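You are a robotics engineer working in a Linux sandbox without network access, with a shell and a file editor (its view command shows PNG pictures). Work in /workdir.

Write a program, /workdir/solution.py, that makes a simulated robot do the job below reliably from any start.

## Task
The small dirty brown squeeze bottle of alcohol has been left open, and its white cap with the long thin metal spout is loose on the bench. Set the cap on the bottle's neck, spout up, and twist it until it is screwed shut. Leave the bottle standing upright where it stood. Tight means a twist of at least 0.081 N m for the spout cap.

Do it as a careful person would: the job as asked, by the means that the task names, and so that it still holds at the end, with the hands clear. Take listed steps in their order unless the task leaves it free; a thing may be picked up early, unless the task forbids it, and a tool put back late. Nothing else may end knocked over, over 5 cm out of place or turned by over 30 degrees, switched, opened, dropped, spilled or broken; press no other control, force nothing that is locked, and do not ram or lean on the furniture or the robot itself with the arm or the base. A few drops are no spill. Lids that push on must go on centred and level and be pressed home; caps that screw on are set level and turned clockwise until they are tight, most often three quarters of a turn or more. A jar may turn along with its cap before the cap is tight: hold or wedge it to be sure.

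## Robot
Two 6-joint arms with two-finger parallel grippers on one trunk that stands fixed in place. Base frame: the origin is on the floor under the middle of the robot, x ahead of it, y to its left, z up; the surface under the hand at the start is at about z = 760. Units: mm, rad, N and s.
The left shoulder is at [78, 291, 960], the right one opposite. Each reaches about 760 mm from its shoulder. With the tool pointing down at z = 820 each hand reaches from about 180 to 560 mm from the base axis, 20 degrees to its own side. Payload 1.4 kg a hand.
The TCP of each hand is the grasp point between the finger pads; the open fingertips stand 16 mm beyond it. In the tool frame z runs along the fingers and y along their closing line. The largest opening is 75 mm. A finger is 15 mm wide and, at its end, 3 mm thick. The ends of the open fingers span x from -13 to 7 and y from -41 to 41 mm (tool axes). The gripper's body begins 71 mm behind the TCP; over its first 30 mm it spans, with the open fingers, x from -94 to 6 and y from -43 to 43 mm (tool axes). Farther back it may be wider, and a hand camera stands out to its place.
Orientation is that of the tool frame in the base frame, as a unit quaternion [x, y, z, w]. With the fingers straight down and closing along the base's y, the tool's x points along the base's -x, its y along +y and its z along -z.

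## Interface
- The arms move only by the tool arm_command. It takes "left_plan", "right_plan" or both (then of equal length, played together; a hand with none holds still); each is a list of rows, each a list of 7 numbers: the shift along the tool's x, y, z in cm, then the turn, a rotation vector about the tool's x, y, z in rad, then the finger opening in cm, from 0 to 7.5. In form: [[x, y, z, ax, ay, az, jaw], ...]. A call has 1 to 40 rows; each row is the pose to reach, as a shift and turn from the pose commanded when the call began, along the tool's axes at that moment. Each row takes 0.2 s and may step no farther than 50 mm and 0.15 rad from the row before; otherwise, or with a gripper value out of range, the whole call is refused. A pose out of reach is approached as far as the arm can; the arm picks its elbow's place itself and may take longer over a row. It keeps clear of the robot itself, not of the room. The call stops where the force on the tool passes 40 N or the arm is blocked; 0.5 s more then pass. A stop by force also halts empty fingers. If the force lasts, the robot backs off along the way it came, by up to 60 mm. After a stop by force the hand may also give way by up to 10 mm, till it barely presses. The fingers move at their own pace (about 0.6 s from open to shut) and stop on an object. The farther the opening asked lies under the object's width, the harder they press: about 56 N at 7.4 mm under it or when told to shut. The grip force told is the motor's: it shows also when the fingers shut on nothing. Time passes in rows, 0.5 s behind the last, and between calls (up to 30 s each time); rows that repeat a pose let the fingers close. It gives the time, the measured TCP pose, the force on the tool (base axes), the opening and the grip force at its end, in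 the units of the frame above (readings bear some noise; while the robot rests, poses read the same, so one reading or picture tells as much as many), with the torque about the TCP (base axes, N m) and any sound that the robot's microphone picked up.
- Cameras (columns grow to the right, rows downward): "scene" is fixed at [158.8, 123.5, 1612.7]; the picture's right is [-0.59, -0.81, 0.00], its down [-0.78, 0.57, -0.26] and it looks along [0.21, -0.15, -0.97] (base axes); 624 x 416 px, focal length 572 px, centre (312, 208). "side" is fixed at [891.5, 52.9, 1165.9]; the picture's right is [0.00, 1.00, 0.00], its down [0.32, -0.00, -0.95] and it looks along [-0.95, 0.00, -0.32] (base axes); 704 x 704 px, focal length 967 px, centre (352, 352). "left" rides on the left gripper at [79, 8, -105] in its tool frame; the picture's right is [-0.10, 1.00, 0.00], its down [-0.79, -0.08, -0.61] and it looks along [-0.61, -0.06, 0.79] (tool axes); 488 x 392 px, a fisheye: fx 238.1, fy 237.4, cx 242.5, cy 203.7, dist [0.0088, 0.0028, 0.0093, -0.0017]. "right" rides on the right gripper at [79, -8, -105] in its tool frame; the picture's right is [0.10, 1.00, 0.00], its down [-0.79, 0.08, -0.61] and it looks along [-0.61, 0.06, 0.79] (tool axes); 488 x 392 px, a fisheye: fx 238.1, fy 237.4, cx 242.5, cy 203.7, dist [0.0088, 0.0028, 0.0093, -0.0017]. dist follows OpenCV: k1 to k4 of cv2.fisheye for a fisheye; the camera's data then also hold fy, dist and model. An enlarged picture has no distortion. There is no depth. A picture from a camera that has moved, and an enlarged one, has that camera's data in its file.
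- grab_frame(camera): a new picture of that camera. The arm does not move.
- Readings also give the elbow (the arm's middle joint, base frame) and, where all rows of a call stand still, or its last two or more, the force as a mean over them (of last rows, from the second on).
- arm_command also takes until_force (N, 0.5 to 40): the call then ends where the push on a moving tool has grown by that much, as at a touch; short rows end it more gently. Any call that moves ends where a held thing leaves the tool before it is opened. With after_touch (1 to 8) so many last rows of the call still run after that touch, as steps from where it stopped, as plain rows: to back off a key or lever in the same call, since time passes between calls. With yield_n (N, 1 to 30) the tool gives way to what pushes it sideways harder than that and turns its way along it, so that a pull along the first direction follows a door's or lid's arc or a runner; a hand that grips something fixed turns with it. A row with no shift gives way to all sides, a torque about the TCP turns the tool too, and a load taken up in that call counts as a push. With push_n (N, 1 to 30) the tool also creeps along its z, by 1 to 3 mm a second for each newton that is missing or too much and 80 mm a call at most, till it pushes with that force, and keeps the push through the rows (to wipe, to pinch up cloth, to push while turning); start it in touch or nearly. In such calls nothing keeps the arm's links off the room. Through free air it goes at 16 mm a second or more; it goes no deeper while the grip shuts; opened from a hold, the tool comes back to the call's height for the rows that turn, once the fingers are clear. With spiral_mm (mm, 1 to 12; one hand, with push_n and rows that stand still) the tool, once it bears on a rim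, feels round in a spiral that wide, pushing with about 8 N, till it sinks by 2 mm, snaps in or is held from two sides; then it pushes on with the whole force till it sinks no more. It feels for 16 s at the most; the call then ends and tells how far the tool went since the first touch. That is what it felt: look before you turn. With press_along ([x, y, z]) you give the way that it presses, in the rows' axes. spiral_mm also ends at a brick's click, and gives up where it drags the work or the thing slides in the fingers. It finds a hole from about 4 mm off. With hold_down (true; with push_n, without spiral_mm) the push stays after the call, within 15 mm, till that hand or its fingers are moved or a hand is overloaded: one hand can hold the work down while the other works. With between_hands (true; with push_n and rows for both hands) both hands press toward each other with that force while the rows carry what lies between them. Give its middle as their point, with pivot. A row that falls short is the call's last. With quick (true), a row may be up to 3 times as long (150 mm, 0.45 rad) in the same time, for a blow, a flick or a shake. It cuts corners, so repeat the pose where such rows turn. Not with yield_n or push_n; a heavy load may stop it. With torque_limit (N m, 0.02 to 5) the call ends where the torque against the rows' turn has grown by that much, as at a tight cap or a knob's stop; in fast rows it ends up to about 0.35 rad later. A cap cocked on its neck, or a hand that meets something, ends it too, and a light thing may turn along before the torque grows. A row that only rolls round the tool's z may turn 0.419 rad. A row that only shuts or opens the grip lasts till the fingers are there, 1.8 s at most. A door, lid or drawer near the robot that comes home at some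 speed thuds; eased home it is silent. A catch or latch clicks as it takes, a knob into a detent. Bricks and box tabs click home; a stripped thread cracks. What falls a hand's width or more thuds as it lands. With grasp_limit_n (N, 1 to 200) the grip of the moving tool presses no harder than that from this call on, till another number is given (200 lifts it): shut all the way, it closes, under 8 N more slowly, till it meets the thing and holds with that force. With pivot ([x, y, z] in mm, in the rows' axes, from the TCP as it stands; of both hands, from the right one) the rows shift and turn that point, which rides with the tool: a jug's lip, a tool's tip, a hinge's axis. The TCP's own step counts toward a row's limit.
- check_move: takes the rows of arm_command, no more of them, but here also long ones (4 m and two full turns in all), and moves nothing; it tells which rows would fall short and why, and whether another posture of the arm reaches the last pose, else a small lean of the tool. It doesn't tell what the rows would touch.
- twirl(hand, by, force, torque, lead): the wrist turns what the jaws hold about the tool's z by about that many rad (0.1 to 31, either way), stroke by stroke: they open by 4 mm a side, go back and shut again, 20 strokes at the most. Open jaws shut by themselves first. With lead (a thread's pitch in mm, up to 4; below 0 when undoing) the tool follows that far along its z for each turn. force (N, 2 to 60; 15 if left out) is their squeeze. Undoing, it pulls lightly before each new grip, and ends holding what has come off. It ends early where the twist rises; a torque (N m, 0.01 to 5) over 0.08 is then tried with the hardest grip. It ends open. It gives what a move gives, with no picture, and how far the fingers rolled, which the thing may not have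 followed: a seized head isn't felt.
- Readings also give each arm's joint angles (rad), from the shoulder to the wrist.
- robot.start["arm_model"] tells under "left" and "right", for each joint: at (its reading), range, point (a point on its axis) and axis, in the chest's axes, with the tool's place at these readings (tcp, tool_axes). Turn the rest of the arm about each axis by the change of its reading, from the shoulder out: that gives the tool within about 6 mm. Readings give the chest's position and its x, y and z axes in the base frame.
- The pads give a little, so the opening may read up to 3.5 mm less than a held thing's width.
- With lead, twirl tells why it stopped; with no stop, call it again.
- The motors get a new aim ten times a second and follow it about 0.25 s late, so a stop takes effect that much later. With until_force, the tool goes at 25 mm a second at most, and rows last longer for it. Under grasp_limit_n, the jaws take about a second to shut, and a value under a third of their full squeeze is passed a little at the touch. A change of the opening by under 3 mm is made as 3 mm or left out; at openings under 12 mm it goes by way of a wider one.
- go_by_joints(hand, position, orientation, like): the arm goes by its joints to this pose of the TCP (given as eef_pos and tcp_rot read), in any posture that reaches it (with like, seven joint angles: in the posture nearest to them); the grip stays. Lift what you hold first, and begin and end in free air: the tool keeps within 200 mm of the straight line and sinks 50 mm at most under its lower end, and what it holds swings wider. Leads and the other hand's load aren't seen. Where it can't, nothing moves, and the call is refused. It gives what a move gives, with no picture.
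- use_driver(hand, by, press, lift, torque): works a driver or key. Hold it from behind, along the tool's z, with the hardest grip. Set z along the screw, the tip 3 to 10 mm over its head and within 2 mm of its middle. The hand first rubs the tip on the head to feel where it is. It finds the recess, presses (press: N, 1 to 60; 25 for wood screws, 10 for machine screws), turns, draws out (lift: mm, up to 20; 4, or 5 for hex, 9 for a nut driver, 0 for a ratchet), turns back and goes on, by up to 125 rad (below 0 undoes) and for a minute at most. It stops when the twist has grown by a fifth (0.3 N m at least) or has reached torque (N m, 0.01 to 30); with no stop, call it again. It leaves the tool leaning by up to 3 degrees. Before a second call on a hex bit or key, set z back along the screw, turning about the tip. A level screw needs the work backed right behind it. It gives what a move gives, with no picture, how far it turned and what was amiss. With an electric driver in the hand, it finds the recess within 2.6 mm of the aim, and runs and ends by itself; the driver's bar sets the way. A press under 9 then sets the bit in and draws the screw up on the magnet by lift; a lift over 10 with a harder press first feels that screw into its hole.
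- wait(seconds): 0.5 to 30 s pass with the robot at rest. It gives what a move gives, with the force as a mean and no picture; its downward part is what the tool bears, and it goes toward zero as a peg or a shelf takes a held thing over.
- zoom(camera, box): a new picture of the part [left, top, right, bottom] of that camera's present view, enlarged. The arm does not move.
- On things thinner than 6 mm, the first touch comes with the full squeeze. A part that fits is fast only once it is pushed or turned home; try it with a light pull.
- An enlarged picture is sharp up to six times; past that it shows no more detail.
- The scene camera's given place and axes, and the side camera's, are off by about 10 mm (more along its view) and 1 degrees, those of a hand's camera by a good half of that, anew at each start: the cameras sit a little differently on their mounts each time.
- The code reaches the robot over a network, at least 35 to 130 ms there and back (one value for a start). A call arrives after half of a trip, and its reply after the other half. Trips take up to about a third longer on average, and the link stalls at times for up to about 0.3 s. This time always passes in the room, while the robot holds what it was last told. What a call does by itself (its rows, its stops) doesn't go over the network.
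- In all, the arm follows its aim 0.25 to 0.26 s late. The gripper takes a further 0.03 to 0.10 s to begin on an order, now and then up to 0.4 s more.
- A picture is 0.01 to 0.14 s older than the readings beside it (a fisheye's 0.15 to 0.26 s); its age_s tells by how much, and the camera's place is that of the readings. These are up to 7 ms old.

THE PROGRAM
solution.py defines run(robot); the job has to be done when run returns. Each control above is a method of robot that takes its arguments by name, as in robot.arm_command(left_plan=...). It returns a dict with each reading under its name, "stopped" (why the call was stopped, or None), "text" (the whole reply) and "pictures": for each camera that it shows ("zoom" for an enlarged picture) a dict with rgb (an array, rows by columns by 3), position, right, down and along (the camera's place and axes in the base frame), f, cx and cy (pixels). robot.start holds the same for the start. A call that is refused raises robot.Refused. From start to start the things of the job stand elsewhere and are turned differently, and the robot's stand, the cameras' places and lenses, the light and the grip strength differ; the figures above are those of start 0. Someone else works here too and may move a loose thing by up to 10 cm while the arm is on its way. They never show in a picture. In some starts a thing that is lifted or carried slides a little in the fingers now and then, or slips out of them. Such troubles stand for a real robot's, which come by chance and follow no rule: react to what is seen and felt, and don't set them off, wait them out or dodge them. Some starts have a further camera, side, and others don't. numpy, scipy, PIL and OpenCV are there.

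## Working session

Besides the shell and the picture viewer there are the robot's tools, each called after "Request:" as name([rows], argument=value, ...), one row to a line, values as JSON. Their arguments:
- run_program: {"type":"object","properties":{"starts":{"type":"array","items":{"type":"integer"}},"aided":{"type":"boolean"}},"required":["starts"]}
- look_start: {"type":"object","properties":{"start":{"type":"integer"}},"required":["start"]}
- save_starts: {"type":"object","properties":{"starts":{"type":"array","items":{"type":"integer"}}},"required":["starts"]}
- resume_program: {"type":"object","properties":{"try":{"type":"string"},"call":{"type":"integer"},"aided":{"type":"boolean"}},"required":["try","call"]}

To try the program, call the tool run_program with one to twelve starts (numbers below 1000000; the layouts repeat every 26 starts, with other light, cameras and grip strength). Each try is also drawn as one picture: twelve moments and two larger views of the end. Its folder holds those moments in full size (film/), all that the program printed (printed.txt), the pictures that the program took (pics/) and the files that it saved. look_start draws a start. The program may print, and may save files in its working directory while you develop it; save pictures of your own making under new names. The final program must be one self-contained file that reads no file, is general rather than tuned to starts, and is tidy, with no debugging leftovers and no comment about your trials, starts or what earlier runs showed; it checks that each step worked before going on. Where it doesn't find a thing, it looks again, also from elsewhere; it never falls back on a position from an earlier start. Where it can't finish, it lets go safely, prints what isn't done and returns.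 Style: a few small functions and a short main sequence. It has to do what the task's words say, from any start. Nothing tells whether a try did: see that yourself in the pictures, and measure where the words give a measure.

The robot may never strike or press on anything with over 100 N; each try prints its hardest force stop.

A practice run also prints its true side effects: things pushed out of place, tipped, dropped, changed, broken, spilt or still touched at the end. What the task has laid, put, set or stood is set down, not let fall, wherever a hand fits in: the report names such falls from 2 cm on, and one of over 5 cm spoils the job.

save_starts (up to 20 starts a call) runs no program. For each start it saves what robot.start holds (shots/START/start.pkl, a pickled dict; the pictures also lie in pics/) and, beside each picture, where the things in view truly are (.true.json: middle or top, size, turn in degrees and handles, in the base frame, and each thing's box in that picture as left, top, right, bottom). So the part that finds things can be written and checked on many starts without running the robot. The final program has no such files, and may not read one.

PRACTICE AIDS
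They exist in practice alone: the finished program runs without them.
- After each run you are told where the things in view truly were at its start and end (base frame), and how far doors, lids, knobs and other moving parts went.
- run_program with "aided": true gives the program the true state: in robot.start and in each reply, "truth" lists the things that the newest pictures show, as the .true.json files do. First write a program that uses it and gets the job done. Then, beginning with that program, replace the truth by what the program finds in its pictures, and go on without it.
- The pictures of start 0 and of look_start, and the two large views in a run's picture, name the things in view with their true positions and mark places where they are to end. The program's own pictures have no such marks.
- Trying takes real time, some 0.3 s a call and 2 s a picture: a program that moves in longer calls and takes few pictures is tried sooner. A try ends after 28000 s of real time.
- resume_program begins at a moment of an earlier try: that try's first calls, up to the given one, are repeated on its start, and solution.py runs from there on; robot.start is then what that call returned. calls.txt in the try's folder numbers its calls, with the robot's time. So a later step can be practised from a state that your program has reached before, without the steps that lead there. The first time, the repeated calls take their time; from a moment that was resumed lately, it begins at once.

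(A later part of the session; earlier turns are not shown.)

```bash
cd /workdir && cp prog.py solution.py && cp prog.py dev/prog_v11.py && wc -l solution.py && ls && cat solution.py
```

```text
752 solution.py
ang.py
ang2.py
clear.py
dev
errs.pkl
errs.py
ev.py
fb.py
fb2.py
fe.py
fe2.py
fe3.py
g2.py
gr.py
grip.py
ik2.py
ik3.py
ik4.py
ik5.py
ik6.py
ik7.py
jd.py
jl.py
jumps.py
mont.py
notes.py
panel.py
ph.py
pics
prog.py
pull2.py
refit.py
rf.py
runs
sd.py
seatcall.py
sheet.py
shots
slips.py
slips2.py
solution.py
start0
strokes.py
t1.py
t10.py
t11.py
t12.py
t13.py
t14.py
t15.py
t16.py
t17.py
t18.py
t19.py
t2.py
t20.py
t21.py
t22.py
t23.py
t24.py
t25.py
t26.py
t27.py
t28.py
t3.py
t4.py
t5.py
t6.py
t7.py
t8.py
t9.py
tab.py
tc.py
tl.py
v
wander.py
zv.py
"""Screws the spout cap onto the squeeze bottle.

The left hand takes the cap. The right hand brings the bottle to where both wrists have room and
holds it there while the left one sets the cap on and twists it tight, then puts it back.
The arms' readings are coarse, so each hand finds its true pose from the grain of the bench.
Units are mm, N and degrees; places are in the base frame as the scene camera sees it.
"""
from contextlib import suppress

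import cv2
import numpy as np
from scipy.optimize import least_squares
from scipy.spatial.transform import Rotation as Rot

BENCH = 760.0
UP = np.array([0.0, 0.0, 1.0])
SHOULDER = np.array([78.0, 291.0])
REACH = 620.0
PARKED = np.array([255.0, 340.0, 945.0])
OPEN = 75.0
PAST_RIM = 32.0
SEAT = 87 * UP
TIP = np.array([-4.0, 0.0, 16.0])
LOOKOUTS = np.array([(300.0, 30.0, 940.0), (300.0, 160.0, 940.0), (350.0, 100.0, 940.0)])
ATTEMPTS = 5


class Failed(Exception):
    """A step did not work."""


def unit(vector):
    return np.asarray(vector, float) / np.linalg.norm(vector)


def sideways(vector):
    return float(np.hypot(vector[0], vector[1]))


# ---------------------------------------------------------------- pictures

class View:
    """A picture and its camera's pose; the rotation's columns are right, down and along."""

    def __init__(self, picture, position=None, rotation=None):
        if position is None:
            position = np.array(picture["position"], float)
            rotation = Rot.from_matrix(np.column_stack([picture[k] for k in ("right", "down", "along")]))
        self.picture, self.rgb = picture, picture["rgb"]
        self.position, self.rotation = position, rotation
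        self.focal = np.array([picture["f"], picture.get("fy", picture["f"])])
        self.centre = np.array([picture["cx"], picture["cy"]]) - 0.5

    def project(self, points):
        d = (np.asarray(points, float) - self.position) @ self.rotation.as_matrix()
        if self.picture.get("model") != "fisheye":
            return self.centre + self.focal * d[..., :2] / np.maximum(d[..., 2:], 1e-3)
        radius = np.maximum(np.hypot(d[..., 0], d[..., 1]), 1e-9)
        angle = np.arctan2(radius, d[..., 2])
        bent = angle * np.polyval([*self.picture["dist"][::-1], 1], angle ** 2)
        return self.centre + self.focal * d[..., :2] * (bent / radius)[..., None]

    def sample(self, points):
        pixels = self.project(points).astype(np.float32)
        return cv2.remap(self.rgb, pixels[..., 0], pixels[..., 1], cv2.INTER_LINEAR)


def grain(rgb):
    """The fine pattern of the bare wood in a top view of the bench, and the mask of that wood."""
    image = rgb.astype(np.float32) + 1
    r, g, b = cv2.split(np.log(cv2.GaussianBlur(image, (0, 0), 1.5)))
    wood = rgb.min(2) > 0
    middle = wood & (np.abs(np.linspace(-1, 1, rgb.shape[1])) < 0.33)
    for quality, margin in ((r - b, 0.38), (r - g, 0.19), (r, 1.4)):
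        wood &= quality > np.percentile(quality[middle], 80) - margin
    wood = cv2.morphologyEx(wood.astype(np.uint8), cv2.MORPH_CLOSE, np.ones((5, 5), np.uint8))
    wood = cv2.erode(wood, np.ones((7, 7), np.uint8)).astype(np.float32)
    light = np.log(image.mean(2)) * wood
    fine, coarse = (cv2.GaussianBlur(light, (0, 0), s) / (cv2.GaussianBlur(wood, (0, 0), s) + 1e-4)
                    for s in (1.2, 6))
    return np.clip(fine - coarse, -0.15, 0.15) * wood, wood


class BenchMap:
    """The bench top from above, made from the scene camera's picture."""
    CELL, PATCH = 0.75, 22

    def __init__(self, scene):
        x, y = np.meshgrid(np.arange(200, 700, self.CELL), np.arange(-450, 300, self.CELL))
        self.points = np.dstack([x, y, np.full_like(x, BENCH)])
        self.grain, self.wood = grain(scene.sample(self.points))

    def matches(self, view, reach):
        """Pairs of bench points: where the view puts a patch of grain, and where the map has it."""
        seen, wood = grain(view.sample(self.points))
        ray = self.points - view.position
        wood *= (ray ** 2).sum(2) < -3 * ray[..., 2] * view.focal[0]
        half, wide, pairs = self.PATCH, self.PATCH + reach, []
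        for i in range(wide, seen.shape[0] - wide, half):
            for j in range(wide, seen.shape[1] - wide, half):
                patch = np.s_[i - half:i + half + 1, j - half:j + half + 1]
                if wood[patch].mean() < 0.8 or self.wood[patch].mean() < 0.5:
                    continue
                around = self.grain[i - wide:i + wide + 1, j - wide:j + wide + 1]
                score = cv2.matchTemplate(around, seen[patch], cv2.TM_CCOEFF_NORMED)
                _, best, _, (u, v) = cv2.minMaxLoc(score)
                if best > 0.5 and 0 < u < 2 * reach and 0 < v < 2 * reach:
                    before, peak, after = np.array([score[v, u - 1:u + 2], score[v - 1:v + 2, u]]).T
                    shift = np.array([u, v]) - reach + 0.5 * (before - after) / (before - 2 * peak + after - 1e-9)
                    pairs.append((self.points[i, j], self.points[i, j] + [*shift * self.CELL, 0]))
        return np.array(pairs).reshape(-1, 2, 3)

    def locate(self, view):
        """The view with the camera pose that lays its grain on the map's, or None."""
        for reach in (100, 8, 4):
            pairs = self.matches(view, reach)
            if reach > 8 and len(pairs) >= 12:
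                agree = cv2.findHomography(pairs[:, 0, :2], pairs[:, 1, :2], cv2.RANSAC, 2.0)[1]
                pairs = pairs[agree.ravel() > 0]
            if len(pairs) < 12:
                return None

            def misfit(change):
                eye = view.position + change[:3]
                rays = Rot.from_rotvec(change[3:]).apply(pairs[:, 0] - view.position)
                return (eye + rays * (BENCH - eye[2]) / rays[:, 2:] - pairs[:, 1])[:, :2].ravel()

            change = least_squares(misfit, np.zeros(6), loss="soft_l1" if reach > 8 else "cauchy",
                                   f_scale=0.3, x_scale=[1, 1, 1, 0.005, 0.005, 0.005]).x
            view = View(view.picture, view.position + change[:3], Rot.from_rotvec(change[3:]) * view.rotation)
        return view


class Turned:
    """An upright round thing: its profile as (radius, height) from the foot up, and its sharp corners."""

    def __init__(self, name, profile, sharp=()):
        self.name, self.profile, self.sharp = name, np.array(profile, float), sharp
        self.top = self.profile[-1, 1] * UP

    def outline(self, eye, step=1.2):
        """Points and tangents on the outline that an eye sees, with the foot at the origin."""
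        profile, edges = self.profile, np.diff(self.profile, axis=0)
        normals = edges[:, ::-1] * [1, -1]
        distance, bearing = sideways(eye), np.arctan2(eye[1], eye[0])

        def at(radius, height, angle):
            return np.stack(np.broadcast_arrays(radius * np.cos(angle), radius * np.sin(angle), height), -1)

        def facing(k, angle):
            return (normals[k, 0] * (distance * np.cos(angle - bearing) - profile[k, 0])
                    + normals[k, 1] * (eye[2] - profile[k, 1]) > 0)

        points, tangents = [], []
        for k, ((radius, height), edge, normal) in enumerate(zip(profile, edges, normals)):
            cosine = (normal[0] * radius - normal[1] * (eye[2] - height)) / (normal[0] * distance + 1e-9)
            if abs(cosine) < 1:
                count = max(1, int(np.hypot(*edge) / step / 4))
                r, z = (profile[k] + np.outer((np.arange(count) + 0.5) / count, edge)).T
                for angle in (bearing - np.arccos(cosine), bearing + np.arccos(cosine)):
                    points.append(at(r, z, angle))
                    tangents.append(at(r + edge[0], z + edge[1], angle) - points[-1])
            if k and edges[k - 1] @ normal > 0:
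                angle = np.arange(0, 2 * np.pi, step / radius / (2 if k in self.sharp else 1))
                seen = np.logical_or if k in self.sharp else np.logical_xor
                angle = angle[seen(facing(k - 1, angle), facing(k, angle))]
                points.append(at(radius, height, angle))
                tangents.append(at(1, 0, angle + np.pi / 2))
        return np.vstack(points), np.vstack(tangents)


class Fingertips:
    """The open fingers as their own camera sees them, in the tool frame."""
    top = 16 * UP
    corners = np.array([(-15.5, 37.5, 4), (-4.6, 37.5, 16), (6, 37.5, 16), (6, 40.4, 16),
                        (6.5, 41.4, 8), (6.5, 43.6, -4)])

    def outline(self, eye):
        points = np.linspace(self.corners[:-1], self.corners[1:], 21)[1::2].reshape(-1, 3)
        tangents = np.tile(np.diff(self.corners, axis=0), (10, 1))
        return tuple(np.vstack([half, half * [1, -1, 1]]) for half in (points, tangents))


BODY = [(0, 0), (16, 0), (17.3, 2.5), (17.3, 64), (16.6, 69), (14.8, 73), (11.8, 76.3)]
BOTTLE = Turned("bottle", BODY + [(7.95, 78.3), (7.95, 84), (0, 84)], sharp=(8,))
CAPPED_BOTTLE = Turned("bottle", BODY + [(10.7, 77), (10.7, 84), (8.9, 87.2), (0, 87.2)])
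CAP = Turned("cap", [(0, 0), (9.75, 0), (9.75, 1.2), (8.9, 2.2), (0, 2.2)])
RAISED_CAP = Turned("cap", [(0, -9), (10.1, -9), (10.7, -8), (10.7, -1), (9.75, 1.2), (8.9, 2.2), (0, 2.2)])


def edge_scores(view, shape, foot, shifts, width):
    """For each shift of the shape, how well its outline lies on edges of that width (0 to 1)."""
    points, tangents = shape.outline(view.position - foot)
    points = points + foot
    along = view.project(points + 0.01 * tangents) - view.project(points)
    pixels = max(1.0, width * view.focal[0] / np.linalg.norm(view.position - foot))
    across = pixels * along[:, ::-1] * [1, -1] / np.linalg.norm(along, axis=1)[:, None]
    image = np.log(cv2.GaussianBlur(view.rgb.astype(np.float32), (0, 0), 0.5 * pixels) + 12)
    seen = view.project(points + shifts[:, None])
    one, other = (cv2.remap(image, (seen + side).astype(np.float32), None, cv2.INTER_LINEAR,
                            borderMode=cv2.BORDER_REPLICATE) for side in (across, -across))
    contrast = np.linalg.norm(one - other, axis=2)
    return (contrast / (contrast + 0.3)).mean(1)


def fit(view, shape, foot, reach, depth=0.0):
    """The shape's foot, within reach sideways and depth along the line of sight, and its score."""
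    sight, gone = unit(foot + shape.top - view.position), 0.0
    for wide, deep in ((reach, depth), (max(reach / 4, 2.5), depth), (1.6, depth), (0.6, depth / 3), (0.2, depth / 9)):
        flat = np.linspace(-wide, wide, 17)
        steps = np.unique(np.clip(gone + np.linspace(-deep, deep, 9), -depth, depth)) - gone
        x, y, t = (grid.ravel() for grid in np.meshgrid(flat, flat, steps))
        shifts = np.column_stack([x, y, 0 * x]) + np.outer(t, sight)
        scores = edge_scores(view, shape, foot, shifts, max(wide / 7, 0.15))
        foot, gone = foot + shifts[scores.argmax()], gone + t[scores.argmax()]
    return foot, scores.max()


def share(mask, radius):
    """The share of each cell's surroundings that the mask covers."""
    kernel = cv2.getStructuringElement(cv2.MORPH_ELLIPSE, (2 * radius + 1,) * 2).astype(np.float32)
    return cv2.filter2D(mask.astype(np.float32), -1, kernel / kernel.sum())


def find(view, shape, shoulder):
    """The foot of the cap or the bottle within reach, told by its colour on bare wood and its outline, or None."""
    x, y = np.meshgrid(np.arange(250, 650, 1.5), np.arange(-380, 260, 1.5))
    feet = np.dstack([x, y, np.full_like(x, BENCH)])
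    rgb = view.sample(feet + 0.6 * shape.top)
    colour = np.log(rgb.astype(np.float32) + 8)
    r, g, b = cv2.split(colour - np.median(colour[grain(rgb)[1] > 0], axis=0))
    pale, tint = b - r, np.abs(g - (r + b) / 2)
    wood = (np.abs(pale) < 0.14) & (tint < 0.06) & (r > -0.9)
    white = (pale > 0.3) & (tint < 0.1) & (r > -0.1)
    brown = (pale > 0.12) & (pale < 0.45) & (tint < 0.06) & (np.abs(r + 0.5) < 0.6)
    if shape is CAP:
        best, alike = 0.19, share(white, 6) * share(wood, 16)
    else:
        best, alike = 0.11, share(brown | white if shape is CAPPED_BOTTLE else brown, 10) * share(wood, 27)
    alike = cv2.GaussianBlur(alike, (0, 0), 1.5)
    peaks = (alike == cv2.dilate(alike, np.ones((21, 21)))) & (alike > best)
    peaks &= np.hypot(x - shoulder[0], y - shoulder[1]) < REACH
    found = None
    for foot, likeness in zip(feet[peaks], alike[peaks]):
        foot, score = fit(view, shape, foot, 14)
        if score ** 2 * likeness > best:
            best, found = score ** 2 * likeness, foot
    return found


# ---------------------------------------------------------------- the robot

def tool(yaw, lean):
    """Fingers down with the gripper's body toward yaw, leaning back so that the body goes down."""
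    return Rot.from_euler("ZY", [yaw, 180 + lean], degrees=True)


class Rig:
    """The robot, its newest readings, the map of the bench and how far the job has got."""

    def __init__(self, robot):
        self.robot, self.readings, self.map = robot, robot.start, None
        self.left, self.right = Capper(self, "left", 1), Holder(self, "right", -1)
        self.home = self.spot = self.aside = self.seat = None
        self.capped = self.tight = False

    def bottle(self):
        return CAPPED_BOTTLE if self.capped else BOTTLE

    def grab(self, camera):
        return self.robot.grab_frame(camera=camera)["pictures"][camera]

    def zoom(self, camera, pixel, half):
        size = np.array(self.robot.start["pictures"][camera]["rgb"].shape[1::-1])
        middle = np.clip(pixel, half, size - half)
        box = [int(edge) for edge in (*(middle - half), *(middle + half))]
        return self.robot.zoom(camera=camera, box=box)["pictures"]["zoom"]


class Hand:
    """One arm. Its poses are the readings, put right by the last look at the bench."""

    def __init__(self, rig, name, side):
        self.rig, self.name, self.side = rig, name, side
        self.shoulder = SHOULDER * [1, side]
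        self.jaw, self.load, self.ground = OPEN, None, BENCH
        self.offset, self.twist = np.zeros(3), Rot.identity()
        camera = View(rig.robot.start["pictures"][name])
        self.mount = self.given_mount = self.in_tool(camera.position), self.pose()[1].inv() * camera.rotation

    def reading(self, what):
        return np.array(self.rig.readings[f"{self.name}_{what}"])

    def pose(self):
        return self.reading("eef_pos") + self.offset, self.twist * Rot.from_quat(self.reading("tcp_rot"))
< truncated lines 375-426 >
...e.name == "cap" else 80))
        fits = [fit(view, shape, foot, wide, depth) for wide in (reach, reach / 2)]
        foot, score = max(fits, key=lambda found: found[1])
        if score < 0.35:
            raise Failed(f"the {shape.name} is not where it was expected")
        return foot

    def play(self, rows, **options):
        """Runs rows of (shift, turn) in base axes; gives the reason for a harmless stop, if any."""
        to_tool = self.pose()[1].inv()
        plan = [[*map(float, to_tool.apply(shift) / 10), *map(float, to_tool.apply(turn)), self.jaw / 10]
                for shift, turn in rows]
        self.rig.readings = self.rig.robot.arm_command(**{f"{self.name}_plan": plan}, **options)
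        stopped = self.rig.readings["stopped"] or ""
        if stopped and "torque" not in stopped and "held thing" not in stopped:
            raise Failed(f"the {self.name} hand was stopped: {stopped}")
        return stopped

    def move(self, shift, turn=np.zeros(3), step=30):
        count = int(np.clip(np.ceil(max(np.linalg.norm(shift) / step, np.linalg.norm(turn) / 0.12)), 1, 40))
        self.play([(shift * k / count, turn * k / count) for k in range(1, count + 1)])
        self.check_hold()

    def error(self, position, rotation):
        now, turned = self.pose()
        return position - now, (rotation * turned.inv()).as_rotvec()

    def go(self, position, rotation, step=30):
        self.move(*self.error(position, rotation), step)

    def settle(self, position, rotation, near=1.0, level=2.0):
        """Takes up what the soft joints leave of a move."""
        for _ in range(10):
            shift, turn = self.error(position, rotation)
            if sideways(shift) < near and abs(shift[2]) < level and np.linalg.norm(turn) < 0.02:
                return
            self.move(0.8 * shift, 0.8 * turn, step=10)
        if np.linalg.norm(self.error(position, rotation)[0]) > 2 * level:
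            raise Failed(f"the {self.name} hand does not get to its place")

    def rise(self, height):
        """Goes straight up till the fingertips are that high over the bench."""
        for _ in range(3):
            missing = BENCH + height - self.place_of(TIP)[2]
            if missing <= 0:
                return
            self.move((missing + 12) * UP, step=15)
        raise Failed(f"the {self.name} hand does not get clear")

    def park(self):
        self.go(PARKED * [1, self.side, 1], tool(90 * self.side, 0))

    def go_to_lookout(self, lookout):
        self.go(lookout * [1, self.side, 1], tool(0, 0))

    def open(self, jaw):
        self.jaw, self.load = jaw, None
        self.play([(np.zeros(3), np.zeros(3))] * 2)

    def grip(self, force, jaw=0.0):
        """Shuts the fingers with that force, no farther than jaw, and tells their opening."""
        self.jaw = jaw
        self.play([(np.zeros(3), np.zeros(3))] * 7, grasp_limit_n=force)
        return self.reading("finger_gap")

    def take(self, foot):
        self.open(self.narrow)
        self.shut()
        self.load, self.ground = self.in_tool(foot), foot[2]
        self.check_hold()

    def check_hold(self):
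        """Shuts the fingers again where the grip has gone slack, and fails if the load is gone."""
        if self.load is not None and not self.holds():
            self.shut()
            if not self.holds():
                self.load = None
                raise Failed(f"the {self.name} hand has lost its hold")

    def twist_about(self, axis, angle, rows, sink, **options):
        """Swings the tool about the upright line through a place; anticlockwise is positive."""
        arm = self.pose()[0] - axis
        parts = np.outer(np.arange(1, rows + 1) / rows, UP)
        return self.play([(Rot.from_rotvec(turn).apply(arm) - arm - sink * part, turn)
                          for part, turn in zip(parts, np.radians(angle) * parts)], **options)

    def pose_with_load(self, place):
        rotation = self.pose_over(place, 0)[1]
        return place - rotation.apply(self.load), rotation

    def carry(self, place):
        """Carries the load there in short stretches: up first, then across, down last."""
        position, rotation = self.pose_with_load(place)
        over = np.maximum(position[2], self.pose()[0][2]) * UP + position * [1, 1, 0]
        self.move((self.error(over, rotation)[0][2] + 6) * UP, step=8)
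        for _ in range(20):
            shift, turn = self.error(over, rotation)
            if sideways(shift) < 5:
                if over[2] - position[2] > 10:
                    self.go(position, rotation, step=8)
                return
            part = min(1.0, 40 / sideways(shift))
            self.move(shift * [part, part, 0.7], part * turn, step=7)
        raise Failed(f"the {self.name} hand does not get to its place")

    def lower(self, place, press):
        """Steers the load straight down on a place, then bears on it till the joints give by press mm.

        Gives the strain: the part of the way that was asked for and not made."""
        asked = self.pose()[0]
        for _ in range(60):
            shift = place - self.place_of(self.load)
            press -= 2 * (shift[2] > -2.5)
            if press < 0 or self.pose()[0][2] - asked[2] > 24:
                break
            step = shift * [0.7, 0.7, 0] - 2 * UP
            self.move(step)
            asked = asked + step
        return asked - self.pose()[0]


class Capper(Hand):
    """The hand for the cap. It works with the lowest corner of its fingers."""
    yaws, lean, point = (117, 119), 25, TIP
    heights, spread, narrow = (110, 60, 14), 30, 16

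    def shut(self):
        self.grip(30)

    def holds(self):
        return 1.5 < self.reading("finger_gap") < 9 and self.reading("grip_force") > 10


class Holder(Hand):
    """The hand for the bottle. It shuts only a little under the bottle's width, so as not to squeeze it."""
    yaws, lean, point = (-110, -119), 49, np.array([3.3, 0.0, -3.0])
    heights, spread, narrow = (165, 105, 56), OPEN, 45

    def shut(self):
        if self.grip(14, jaw=32) < 32.6:
            self.grip(9, jaw=28)

    def holds(self):
        return self.reading("finger_gap") < 38 and self.reading("grip_force") > 3


# ---------------------------------------------------------------- the steps

def sight(hand, shape):
    """Where a thing stands, as the scene camera shows it or else the hand's own from a few places."""
    for lookout in (None, *LOOKOUTS):
        if lookout is None:
            view = View(hand.rig.grab("scene"))
        else:
            hand.go_to_lookout(lookout)
            view = hand.look()
        foot = None if view is None else find(view, shape, hand.shoulder)
        if foot is not None:
            return foot
    raise Failed(f"the {shape.name} is nowhere to be seen")


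def close_in(hand, shape, foot):
    """Measures a thing that stands between the open fingers, centres them and takes it."""
    hand.look()
    foot = hand.measure(shape, foot, reach=10)
    hand.settle(*hand.pose_over(foot, hand.heights[-1]))
    hand.take(foot)
    return foot


def pick_up(hand, shape, foot):
    """Comes down on a standing thing, measuring it anew on the way, and takes it. Gives its foot."""
    for height in hand.heights[:-1]:
        hand.go(*hand.pose_over(foot, height))
        if hand.look() is None:
            raise Failed(f"the {hand.name} camera does not know the bench")
        foot = hand.measure(shape, foot, reach=12)
        hand.jaw = hand.spread
    hand.settle(*hand.pose_over(foot, hand.heights[-1]))
    return close_in(hand, shape, foot)


def release(hand, place):
    """Stands the load down on a place below it, eases off and opens the fingers. Gives its foot."""
    foot = np.array([*place[:2], hand.ground])
    hand.look()
    strain = hand.lower(foot, press=6)
    hand.move(-0.7 * strain, step=4)
    hand.open(hand.spread)
    return foot


def set_down(hand, place):
    """Carries the load there just clear of the bench and lets it stand. Gives its foot."""
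    hand.carry(np.array([*place[:2], hand.ground + 10]))
    return release(hand, place)


def take_anew(hand, shape):
    """Lets the load right itself on the bench and takes it again."""
    close_in(hand, shape, release(hand, hand.place_of(hand.load)))


def withdraw(hand):
    hand.rise(150)
    hand.jaw = OPEN
    hand.park()


def survey(rig):
    """Maps the bench with the hands out of the way, and lets each hand find its true pose."""
    withdraw(rig.left)
    withdraw(rig.right)
    rig.map = BenchMap(View(rig.grab("scene")))
    for hand in (rig.left, rig.right):
        hand.calibrate()
        hand.park()


def take_cap(rig):
    """Takes the cap and holds it beside the spot for the work, which is near where it stood."""
    cap = pick_up(rig.left, CAP, sight(rig.left, CAP))
    if rig.spot is None:
        x, y, _ = rig.right.offset
        rig.spot = np.array([np.clip(cap[0] - 10, x + 385, x + 415), y + 60, cap[2]])
        rig.aside = rig.spot + [-10, 100, 0]
    rig.left.carry(rig.aside + 12 * UP)


def take_bottle(rig):
    foot = pick_up(rig.right, rig.bottle(), sight(rig.right, rig.bottle()))
    if rig.home is None:
        rig.home = foot


def bring_bottle(rig):
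    """Stands the bottle on the spot for the work and takes it anew there."""
    close_in(rig.right, rig.bottle(), set_down(rig.right, rig.spot))


def steady_bottle(rig):
    """Holds the bottle down on the bench and measures the cap's seat on its neck."""
    right = rig.right
    right.move(-8 * UP, step=2)
    right.look()
    rig.seat = right.measure(rig.bottle(), right.place_of(right.load)) + SEAT


def start_thread(left, right, neck):
    """Lowers the cap on the neck, steered by the holding hand's camera, and twists it a little."""
    for height in (18, 8):
        left.lower(right.place_of(neck) + height * UP, press=0)
        left.load = left.in_tool(right.measure(RAISED_CAP, left.place_of(left.load)))
    left.lower(right.place_of(neck), press=10)
    left.twist_about(left.place_of(left.load), -30, 6, sink=4)


def has_caught(left, right):
    """Pulls lightly at the cap. Tells whether the hand on the bottle comes along, and then eases off."""
    cap, bottle = left.pose()[0][2], right.pose()[0][2]
    for _ in range(15):
        left.move(4 * UP)
        right.check_hold()
        if right.pose()[0][2] > bottle + 1.5:
            break
        if left.pose()[0][2] > cap + 20:
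            return False
    for _ in range(8):
        if left.pose()[0][2] > cap + 1:
            left.move(-4 * UP)
    return True


def seat_cap(rig):
    """Brings the cap over the neck and sets it on till it catches on the thread."""
    left, right = rig.left, rig.right
    neck = right.in_tool(rig.seat)
    left.load = left.in_tool(left.measure(RAISED_CAP, left.place_of(left.load), depth=12))
    for _ in range(4):
        left.carry(right.place_of(neck) + 30 * UP)
        left.go(*left.pose_with_load(right.place_of(neck) + 30 * UP))
        left.look()
        start_thread(left, right, neck)
        if has_caught(left, right):
            rig.capped, left.load = True, None
            return
        left.twist_about(left.place_of(left.load), 30, 6, sink=0)
    raise Failed("the cap did not catch on the thread")


def return_to_cap(hand, seat):
    """Brings the empty fingers down round the spout of a cap that is on already."""
    hand.go(*hand.pose_over(seat, 63))
    hand.look()
    hand.settle(*hand.pose_over(seat, 14))


def grip_rim(hand, foot):
    """Takes the cap by its rim; gives its foot."""
    foot, height = hand.measure(RAISED_CAP, foot), -4
    for _ in range(3):
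        hand.settle(*hand.pose_over(foot, height), near=1.5, level=1.5)
        gap = hand.grip(42)
        if 16 < gap < 21.5:
            return foot
        height += -2 if gap < 12 else 2
        hand.open(PAST_RIM)
    raise Failed("the fingers do not get the cap's rim")


def tighten(rig, strokes, angle, torque):
    """Twists the cap clockwise, stroke by stroke. Tells whether two strokes in a row met that torque."""
    hand, stops = rig.left, 0
    hand.open(PAST_RIM)
    for _ in range(strokes):
        rig.seat = grip_rim(hand, rig.seat)
        stopped = hand.twist_about(rig.seat, -angle, 14, sink=3, torque_limit=torque)
        hand.open(PAST_RIM)
        hand.go(*hand.pose_over(rig.seat, -4))
        if stopped:
            rig.right.move(-5 * UP, step=2)
        stops = stops + ("torque" in stopped) if stopped else 0
        if stops == 2:
            return True
    return False


def snug_cap(rig):
    """Gives the cap a few harder strokes and tells whether they met their torque.

    The bottle creeps in the fingers where it turns along, so it is taken anew afterwards."""
    snug = tighten(rig, strokes=3, angle=18, torque=0.2)
    rig.left.open(40)
    withdraw(rig.left)
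    take_anew(rig.right, CAPPED_BOTTLE)
    return snug


def screw_cap(rig):
    """Twists the cap till it meets more than the twist asked for, then snugs it home."""
    if not tighten(rig, strokes=25, angle=30, torque=0.1):
        raise Failed("the cap did not come tight")
    if not snug_cap(rig):
        steady_bottle(rig)
        return_to_cap(rig.left, rig.seat)
        snug_cap(rig)
    rig.tight = True


def is_back(rig):
    return sideways(sight(rig.right, CAPPED_BOTTLE) - rig.home) < 20


def put_back(rig):
    """Stands the bottle where it stood."""
    set_down(rig.right, rig.home)
    withdraw(rig.right)
    if not is_back(rig):
        raise Failed("the bottle is not where it stood")


def let_go(rig):
    """Stands down what the hands hold, the bottle where it stood, and takes them clear."""
    for hand, place in ((rig.left, rig.aside), (rig.right, rig.home)):
        with suppress(Failed, rig.robot.Refused):
            if hand.load is not None and place is not None:
                set_down(hand, place)
        with suppress(Failed, rig.robot.Refused):
            hand.open(max(hand.jaw, hand.spread))
            withdraw(hand)


def work(rig):
    """Does what is left of the job."""
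    survey(rig)
    if rig.tight and is_back(rig):
        return
    if not rig.capped:
        take_cap(rig)
    take_bottle(rig)
    if not rig.tight:
        bring_bottle(rig)
        steady_bottle(rig)
        if rig.capped:
            return_to_cap(rig.left, rig.seat)
        else:
            seat_cap(rig)
        screw_cap(rig)
    put_back(rig)


def run(robot):
    rig = Rig(robot)
    for _ in range(ATTEMPTS):
        try:
            work(rig)
            print("Done: the cap is screwed tight and the bottle stands where it stood.")
            return
        except (Failed, robot.Refused) as trouble:
            print(f"Trouble: {trouble}.")
            let_go(rig)
    if rig.tight:
        print("Not done: the cap is tight, but the bottle is not seen standing where it stood.")
    else:
        print("Not done: the cap is", "on but not tight." if rig.capped else "not on the bottle.")
```

```bash
cd /workdir && sed -n 300,380p solution.py; ls runs | tail -5; for s in ev ang2 wander jl clear ph; do echo == $s; python3 $s.py 066 2>&1 | tail -20; done
```

```text
        return position + rotation.apply(point)

    def in_tool(self, place):
        position, rotation = self.pose()
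        return rotation.inv().apply(place - position)

    def pose_over(self, foot, height):
        """The pose that has the hand's working point on a thing's axis, that high over its foot.

        The fingers point more outward at a long reach, so that the arm need not stretch."""
        x, y = way = foot[:2] - self.shoulder
        yaw = np.interp(sideways(way - self.offset[:2]), (420, 550), self.yaws)
        rotation = tool(np.degrees(np.arctan2(y, x)) + yaw, self.lean)
        return foot + height * UP - rotation.apply(self.point), rotation

    def view(self, picture):
        return View(picture, self.place_of(self.mount[0]), self.pose()[1] * self.mount[1])

    def zoom(self, place, half):
        pixel = self.view(self.rig.robot.start["pictures"][self.name]).project(place)
        return self.rig.zoom(self.name, pixel, half)

    def calibrate(self):
        """Finds where the camera sits on the hand, from how it sees the open fingertips."""
        best = 0.0
        for lookout in LOOKOUTS:
            self.go_to_lookout(lookout)
            view = View(self.zoom(self.place_of(Fingertips.top), 95), *self.given_mount)
            shift, score = fit(view, Fingertips(), np.zeros(3), 14, depth=22)
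            if score > best:
                best, self.mount = score, (self.given_mount[0] - shift, self.given_mount[1])
            if best > 0.66:
                break
        if best < 0.5 or self.look() is None:
            raise Failed(f"the {self.name} camera does not make out its fingertips and the bench")

    def look(self):
        """Puts the pose right by the grain that the hand's camera sees; gives that view, or None."""
        view = self.rig.map.locate(self.view(self.rig.grab(self.name)))
        if view is not None:
            rotation = view.rotation * self.mount[1].inv()
            self.offset = view.position - rotation.apply(self.mount[0]) - self.reading("eef_pos")
            self.twist = rotation * Rot.from_quat(self.reading("tcp_rot")).inv()
        return view

    def measure(self, shape, foot, reach=6, depth=8):
        """The foot of a shape that should be about there, from a close picture."""
        view = self.view(self.zoom(foot + 0.7 * shape.top, 55 if shape.name == "cap" else 80))
        fits = [fit(view, shape, foot, wide, depth) for wide in (reach, reach / 2)]
        foot, score = max(fits, key=lambda found: found[1])
        if score < 0.35:
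            raise Failed(f"the {shape.name} is not where it was expected")
        return foot

    def play(self, rows, **options):
        """Runs rows of (shift, turn) in base axes; gives the reason for a harmless stop, if any."""
        to_tool = self.pose()[1].inv()
        plan = [[*map(float, to_tool.apply(shift) / 10), *map(float, to_tool.apply(turn)), self.jaw / 10]
                for shift, turn in rows]
        self.rig.readings = self.rig.robot.arm_command(**{f"{self.name}_plan": plan}, **options)
        stopped = self.rig.readings["stopped"] or ""
        if stopped and "torque" not in stopped and "held thing" not in stopped:
            raise Failed(f"the {self.name} hand was stopped: {stopped}")
        return stopped

    def move(self, shift, turn=np.zeros(3), step=30):
        count = int(np.clip(np.ceil(max(np.linalg.norm(shift) / step, np.linalg.norm(turn) / 0.12)), 1, 40))
        self.play([(shift * k / count, turn * k / count) for k in range(1, count + 1)])
        self.check_hold()

    def error(self, position, rotation):
        now, turned = self.pose()
        return position - now, (rotation * turned.inv()).as_rotvec()

    def go(self, position, rotation, step=30):
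        self.move(*self.error(position, rotation), step)

    def settle(self, position, rotation, near=1.0, level=2.0):
        """Takes up what the soft joints leave of a move."""
        for _ in range(10):
            shift, turn = self.error(position, rotation)
066_start2092
066_start2096
066_start30
066_start555019
066_start81
== ev
066_start1049 pull True .T........TT...... rim turn 240 panel 2.8 minscore 0.51 [304] end | cap 449,-104,844 y157 t0 bot 449,-104,760 y163 t0 s-0.0 real 434
      [254]    ! ['stopped in row 9 (right hand): the held thing left the tool; the commanded pose is now the measured one'] | cap 404,59,846 y166 t0 bot 404,59,762 y173 t0 s2.8
066_start1065 pull True ........TT....TT rim turn 241 panel 2.0 minscore 0.48 [301] end | cap 390,-112,844 y169 t0 bot 390,-112,760 y163 t0 s-0.0 real 420
066_start2084 pull True .........TT.TT rim turn 241 panel 1.7 minscore 0.5 [250] end | cap 520,-31,844 y148 t0 bot 520,-31,760 y-19 t0 s-0.0 real 353
066_start2092 pull True .........TT...... rim turn 241 panel 2.3 minscore 0.5 [304] end | cap 420,22,844 y133 t0 bot 420,22,760 y-173 t0 s-0.0 real 437
066_start2096 pull True .........TTT..TT rim turn 242 panel 2.0 minscore 0.45 [291] end | cap 450,-72,844 y173 t0 bot 450,-72,760 y166 t0 s-0.0 real 437
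066_start30 pull True ........TT..TTT rim turn 243 panel 2.5 minscore 0.49 [292] end | cap 518,-36,844 y144 t0 bot 518,-36,760 y-20 t0 s-0.0 real 398
066_start555019 pull True ........TTTT rim turn 247 panel 1.4 minscore 0.51 [253] end | cap 444,-125,844 y178 t0 bot 444,-125,760 y-23 t0 s-0.0 real 346
066_start81 pull True .........TT...T.T rim turn 243 panel 2.1 minscore 0.49 [318] end | cap 464,-66,844 y138 t0 bot 464,-66,760 y163 t0 s-0.0 real 438
== ang2
066_start1049 244 260 T261 T262 265 270 272 271 271 271 end 270
066_start1065 T261 T264 265 271 271 271 T270 T271 end 270
066_start2084 260 T267 T268 271 T271 T270 end 271
066_start2092 261 T262 T263 271 271 270 270 270 271 end 270
066_start2096 255 T263 T265 T270 270 270 T269 T269 end 269
066_start30 T260 T264 271 271 T271 T271 T271 end 270
066_start555019 T259 T262 T270 T270 end 270
066_start81 256 T261 T264 270 270 271 T271 271 T270 end 270
== wander
/workdir/wander.py:10: RuntimeWarning: invalid value encountered in divide
  z=Rot.from_quat(R['right_tcp_rot']).apply([0,0,1]); z[2]=0; z/=np.linalg.norm(z)
066_start1049 | | T0 1 1 1 1 1 1 1 1 T1 T2 s1 s-0 s-1 | s-1 s-1 s-2 |
066_start1065 | | -1 0 -1 -1 0 -1 -0 T-1 T-1 s-2 s-3 s-3 | s0 sT-1 sT-2 |
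066_start2084 | | 0 1 1 1 2 2 2 3 T2 T2 s-0 sT1 sT1 |
066_start2092 | | 0 1 2 2 2 2 2 3 T2 T2 s2 s2 s2 | s-2 s-2 s-1 |
066_start2096 | | -1 -1 -1 -1 -1 -1 -1 -1 T-2 T-2 sT-3 s-3 s-3 | sT-0 sT-0 |
066_start30 | | 0 1 1 1 1 1 1 T1 T1 s2 s1 sT1 | sT-2 sT-0 |
066_start555019 | | 0 0 0 0 -0 0 -0 T-0 T1 sT0 sT1 |
066_start81 | | -1 0 -1 -0 0 1 1 1 T-0 T-0 s0 s-1 s-2 | sT-2 s-2 sT-3 |
== jl
left [[-2.58309, 3.01942], [-1.53589, 2.05949], [0.0, 0.0], [0.03491, 3.05433], [-1.53589, 1.53589], [0.03491, 3.10669], [-2.05949, 2.05949]]
right [[-2.58309, 3.01942], [-1.53589, 2.05949], [0.0, 0.0], [0.03491, 3.05433], [-1.53589, 1.53589], [0.03491, 3.10669], [-2.05949, 2.05949]]
066_start1049      l lo [1.34 2.2  1.05 3.24] hi [1.15 0.36 1.96 0.29] r lo [1.43 1.98 0.62 3.74] hi [1.26 0.93 2.38 0.23]
066_start1065      l lo [1.41 2.17 1.06 3.32] hi [1.15 0.41 1.97 0.21] r lo [1.55 1.91 0.63 3.56] hi [1.01 1.   2.37 0.29]
066_start2084      l lo [1.34 2.21 1.09 3.3 ] hi [1.15 0.33 1.95 0.24] r lo [0.99 2.31 0.61 3.67] hi [1.81 0.58 2.4  0.33]
066_start2092      l lo [1.35 2.22 1.09 3.26] hi [1.16 0.33 1.95 0.28] r lo [1.41 2.09 0.61 3.77] hi [1.52 0.79 2.4  0.31]
066_start2096      l lo [1.09 2.34 1.12 3.23] hi [1.34 0.17 1.92 0.33] r lo [1.45 2.03 0.66 3.62] hi [1.37 0.82 2.35 0.36]
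066_start30        l lo [1.37 2.19 1.1  3.29] hi [1.16 0.37 1.94 0.25] r lo [1.08 2.2  0.62 3.73] hi [1.71 0.69 2.39 0.26]
066_start555019    l lo [1.05 2.39 1.05 3.21] hi [1.39 0.13 1.97 0.32] r lo [1.44 1.98 0.63 3.66] hi [1.21 0.91 2.34 0.22]
066_start81        l lo [1.46 2.09 1.09 3.3 ] hi [1.06 0.46 1.94 0.22] r lo [1.   2.33 0.53 3.67] hi [1.73 0.52 2.38 0.31]
== clear
066_start1049      take_bottle:20 bring_bottle:21 steady_bottle:20 seat_cap:18 screw_cap:17 snug_cap:17 take_anew:12 put_back:17
066_start1065      take_bottle:27 bring_bottle:23 steady_bottle:24 seat_cap:25 screw_cap:22 snug_cap:23 take_anew:18 put_back:18
066_start2084      take_bottle:13 bring_bottle:16 steady_bottle:15 seat_cap:13 screw_cap:11 snug_cap:11 take_anew:7 put_back:13
066_start2092      take_bottle:21 bring_bottle:19 steady_bottle:20 seat_cap:21 screw_cap:19 snug_cap:18 take_anew:15 put_back:23
066_start2096      take_bottle:17 bring_bottle:15 steady_bottle:15 seat_cap:15 screw_cap:13 snug_cap:12 take_anew:8 put_back:9
066_start30        take_bottle:20 bring_bottle:18 steady_bottle:17 seat_cap:16 screw_cap:14 snug_cap:13 take_anew:12 put_back:16
066_start555019    take_bottle:19 bring_bottle:14 steady_bottle:21 seat_cap:21 screw_cap:19 snug_cap:18 take_anew:15 put_back:12
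066_start81        take_bottle:14 bring_bottle:14 steady_bottle:14 seat_cap:13 screw_cap:11 snug_cap:10 take_anew:8 put_back:13
== ph
runs/066_start1049 []
runs/066_start1065 []
runs/066_start2084 []
runs/066_start2092 []
runs/066_start2096 []
runs/066_start30 []
runs/066_start555019 []
runs/066_start81 []
```

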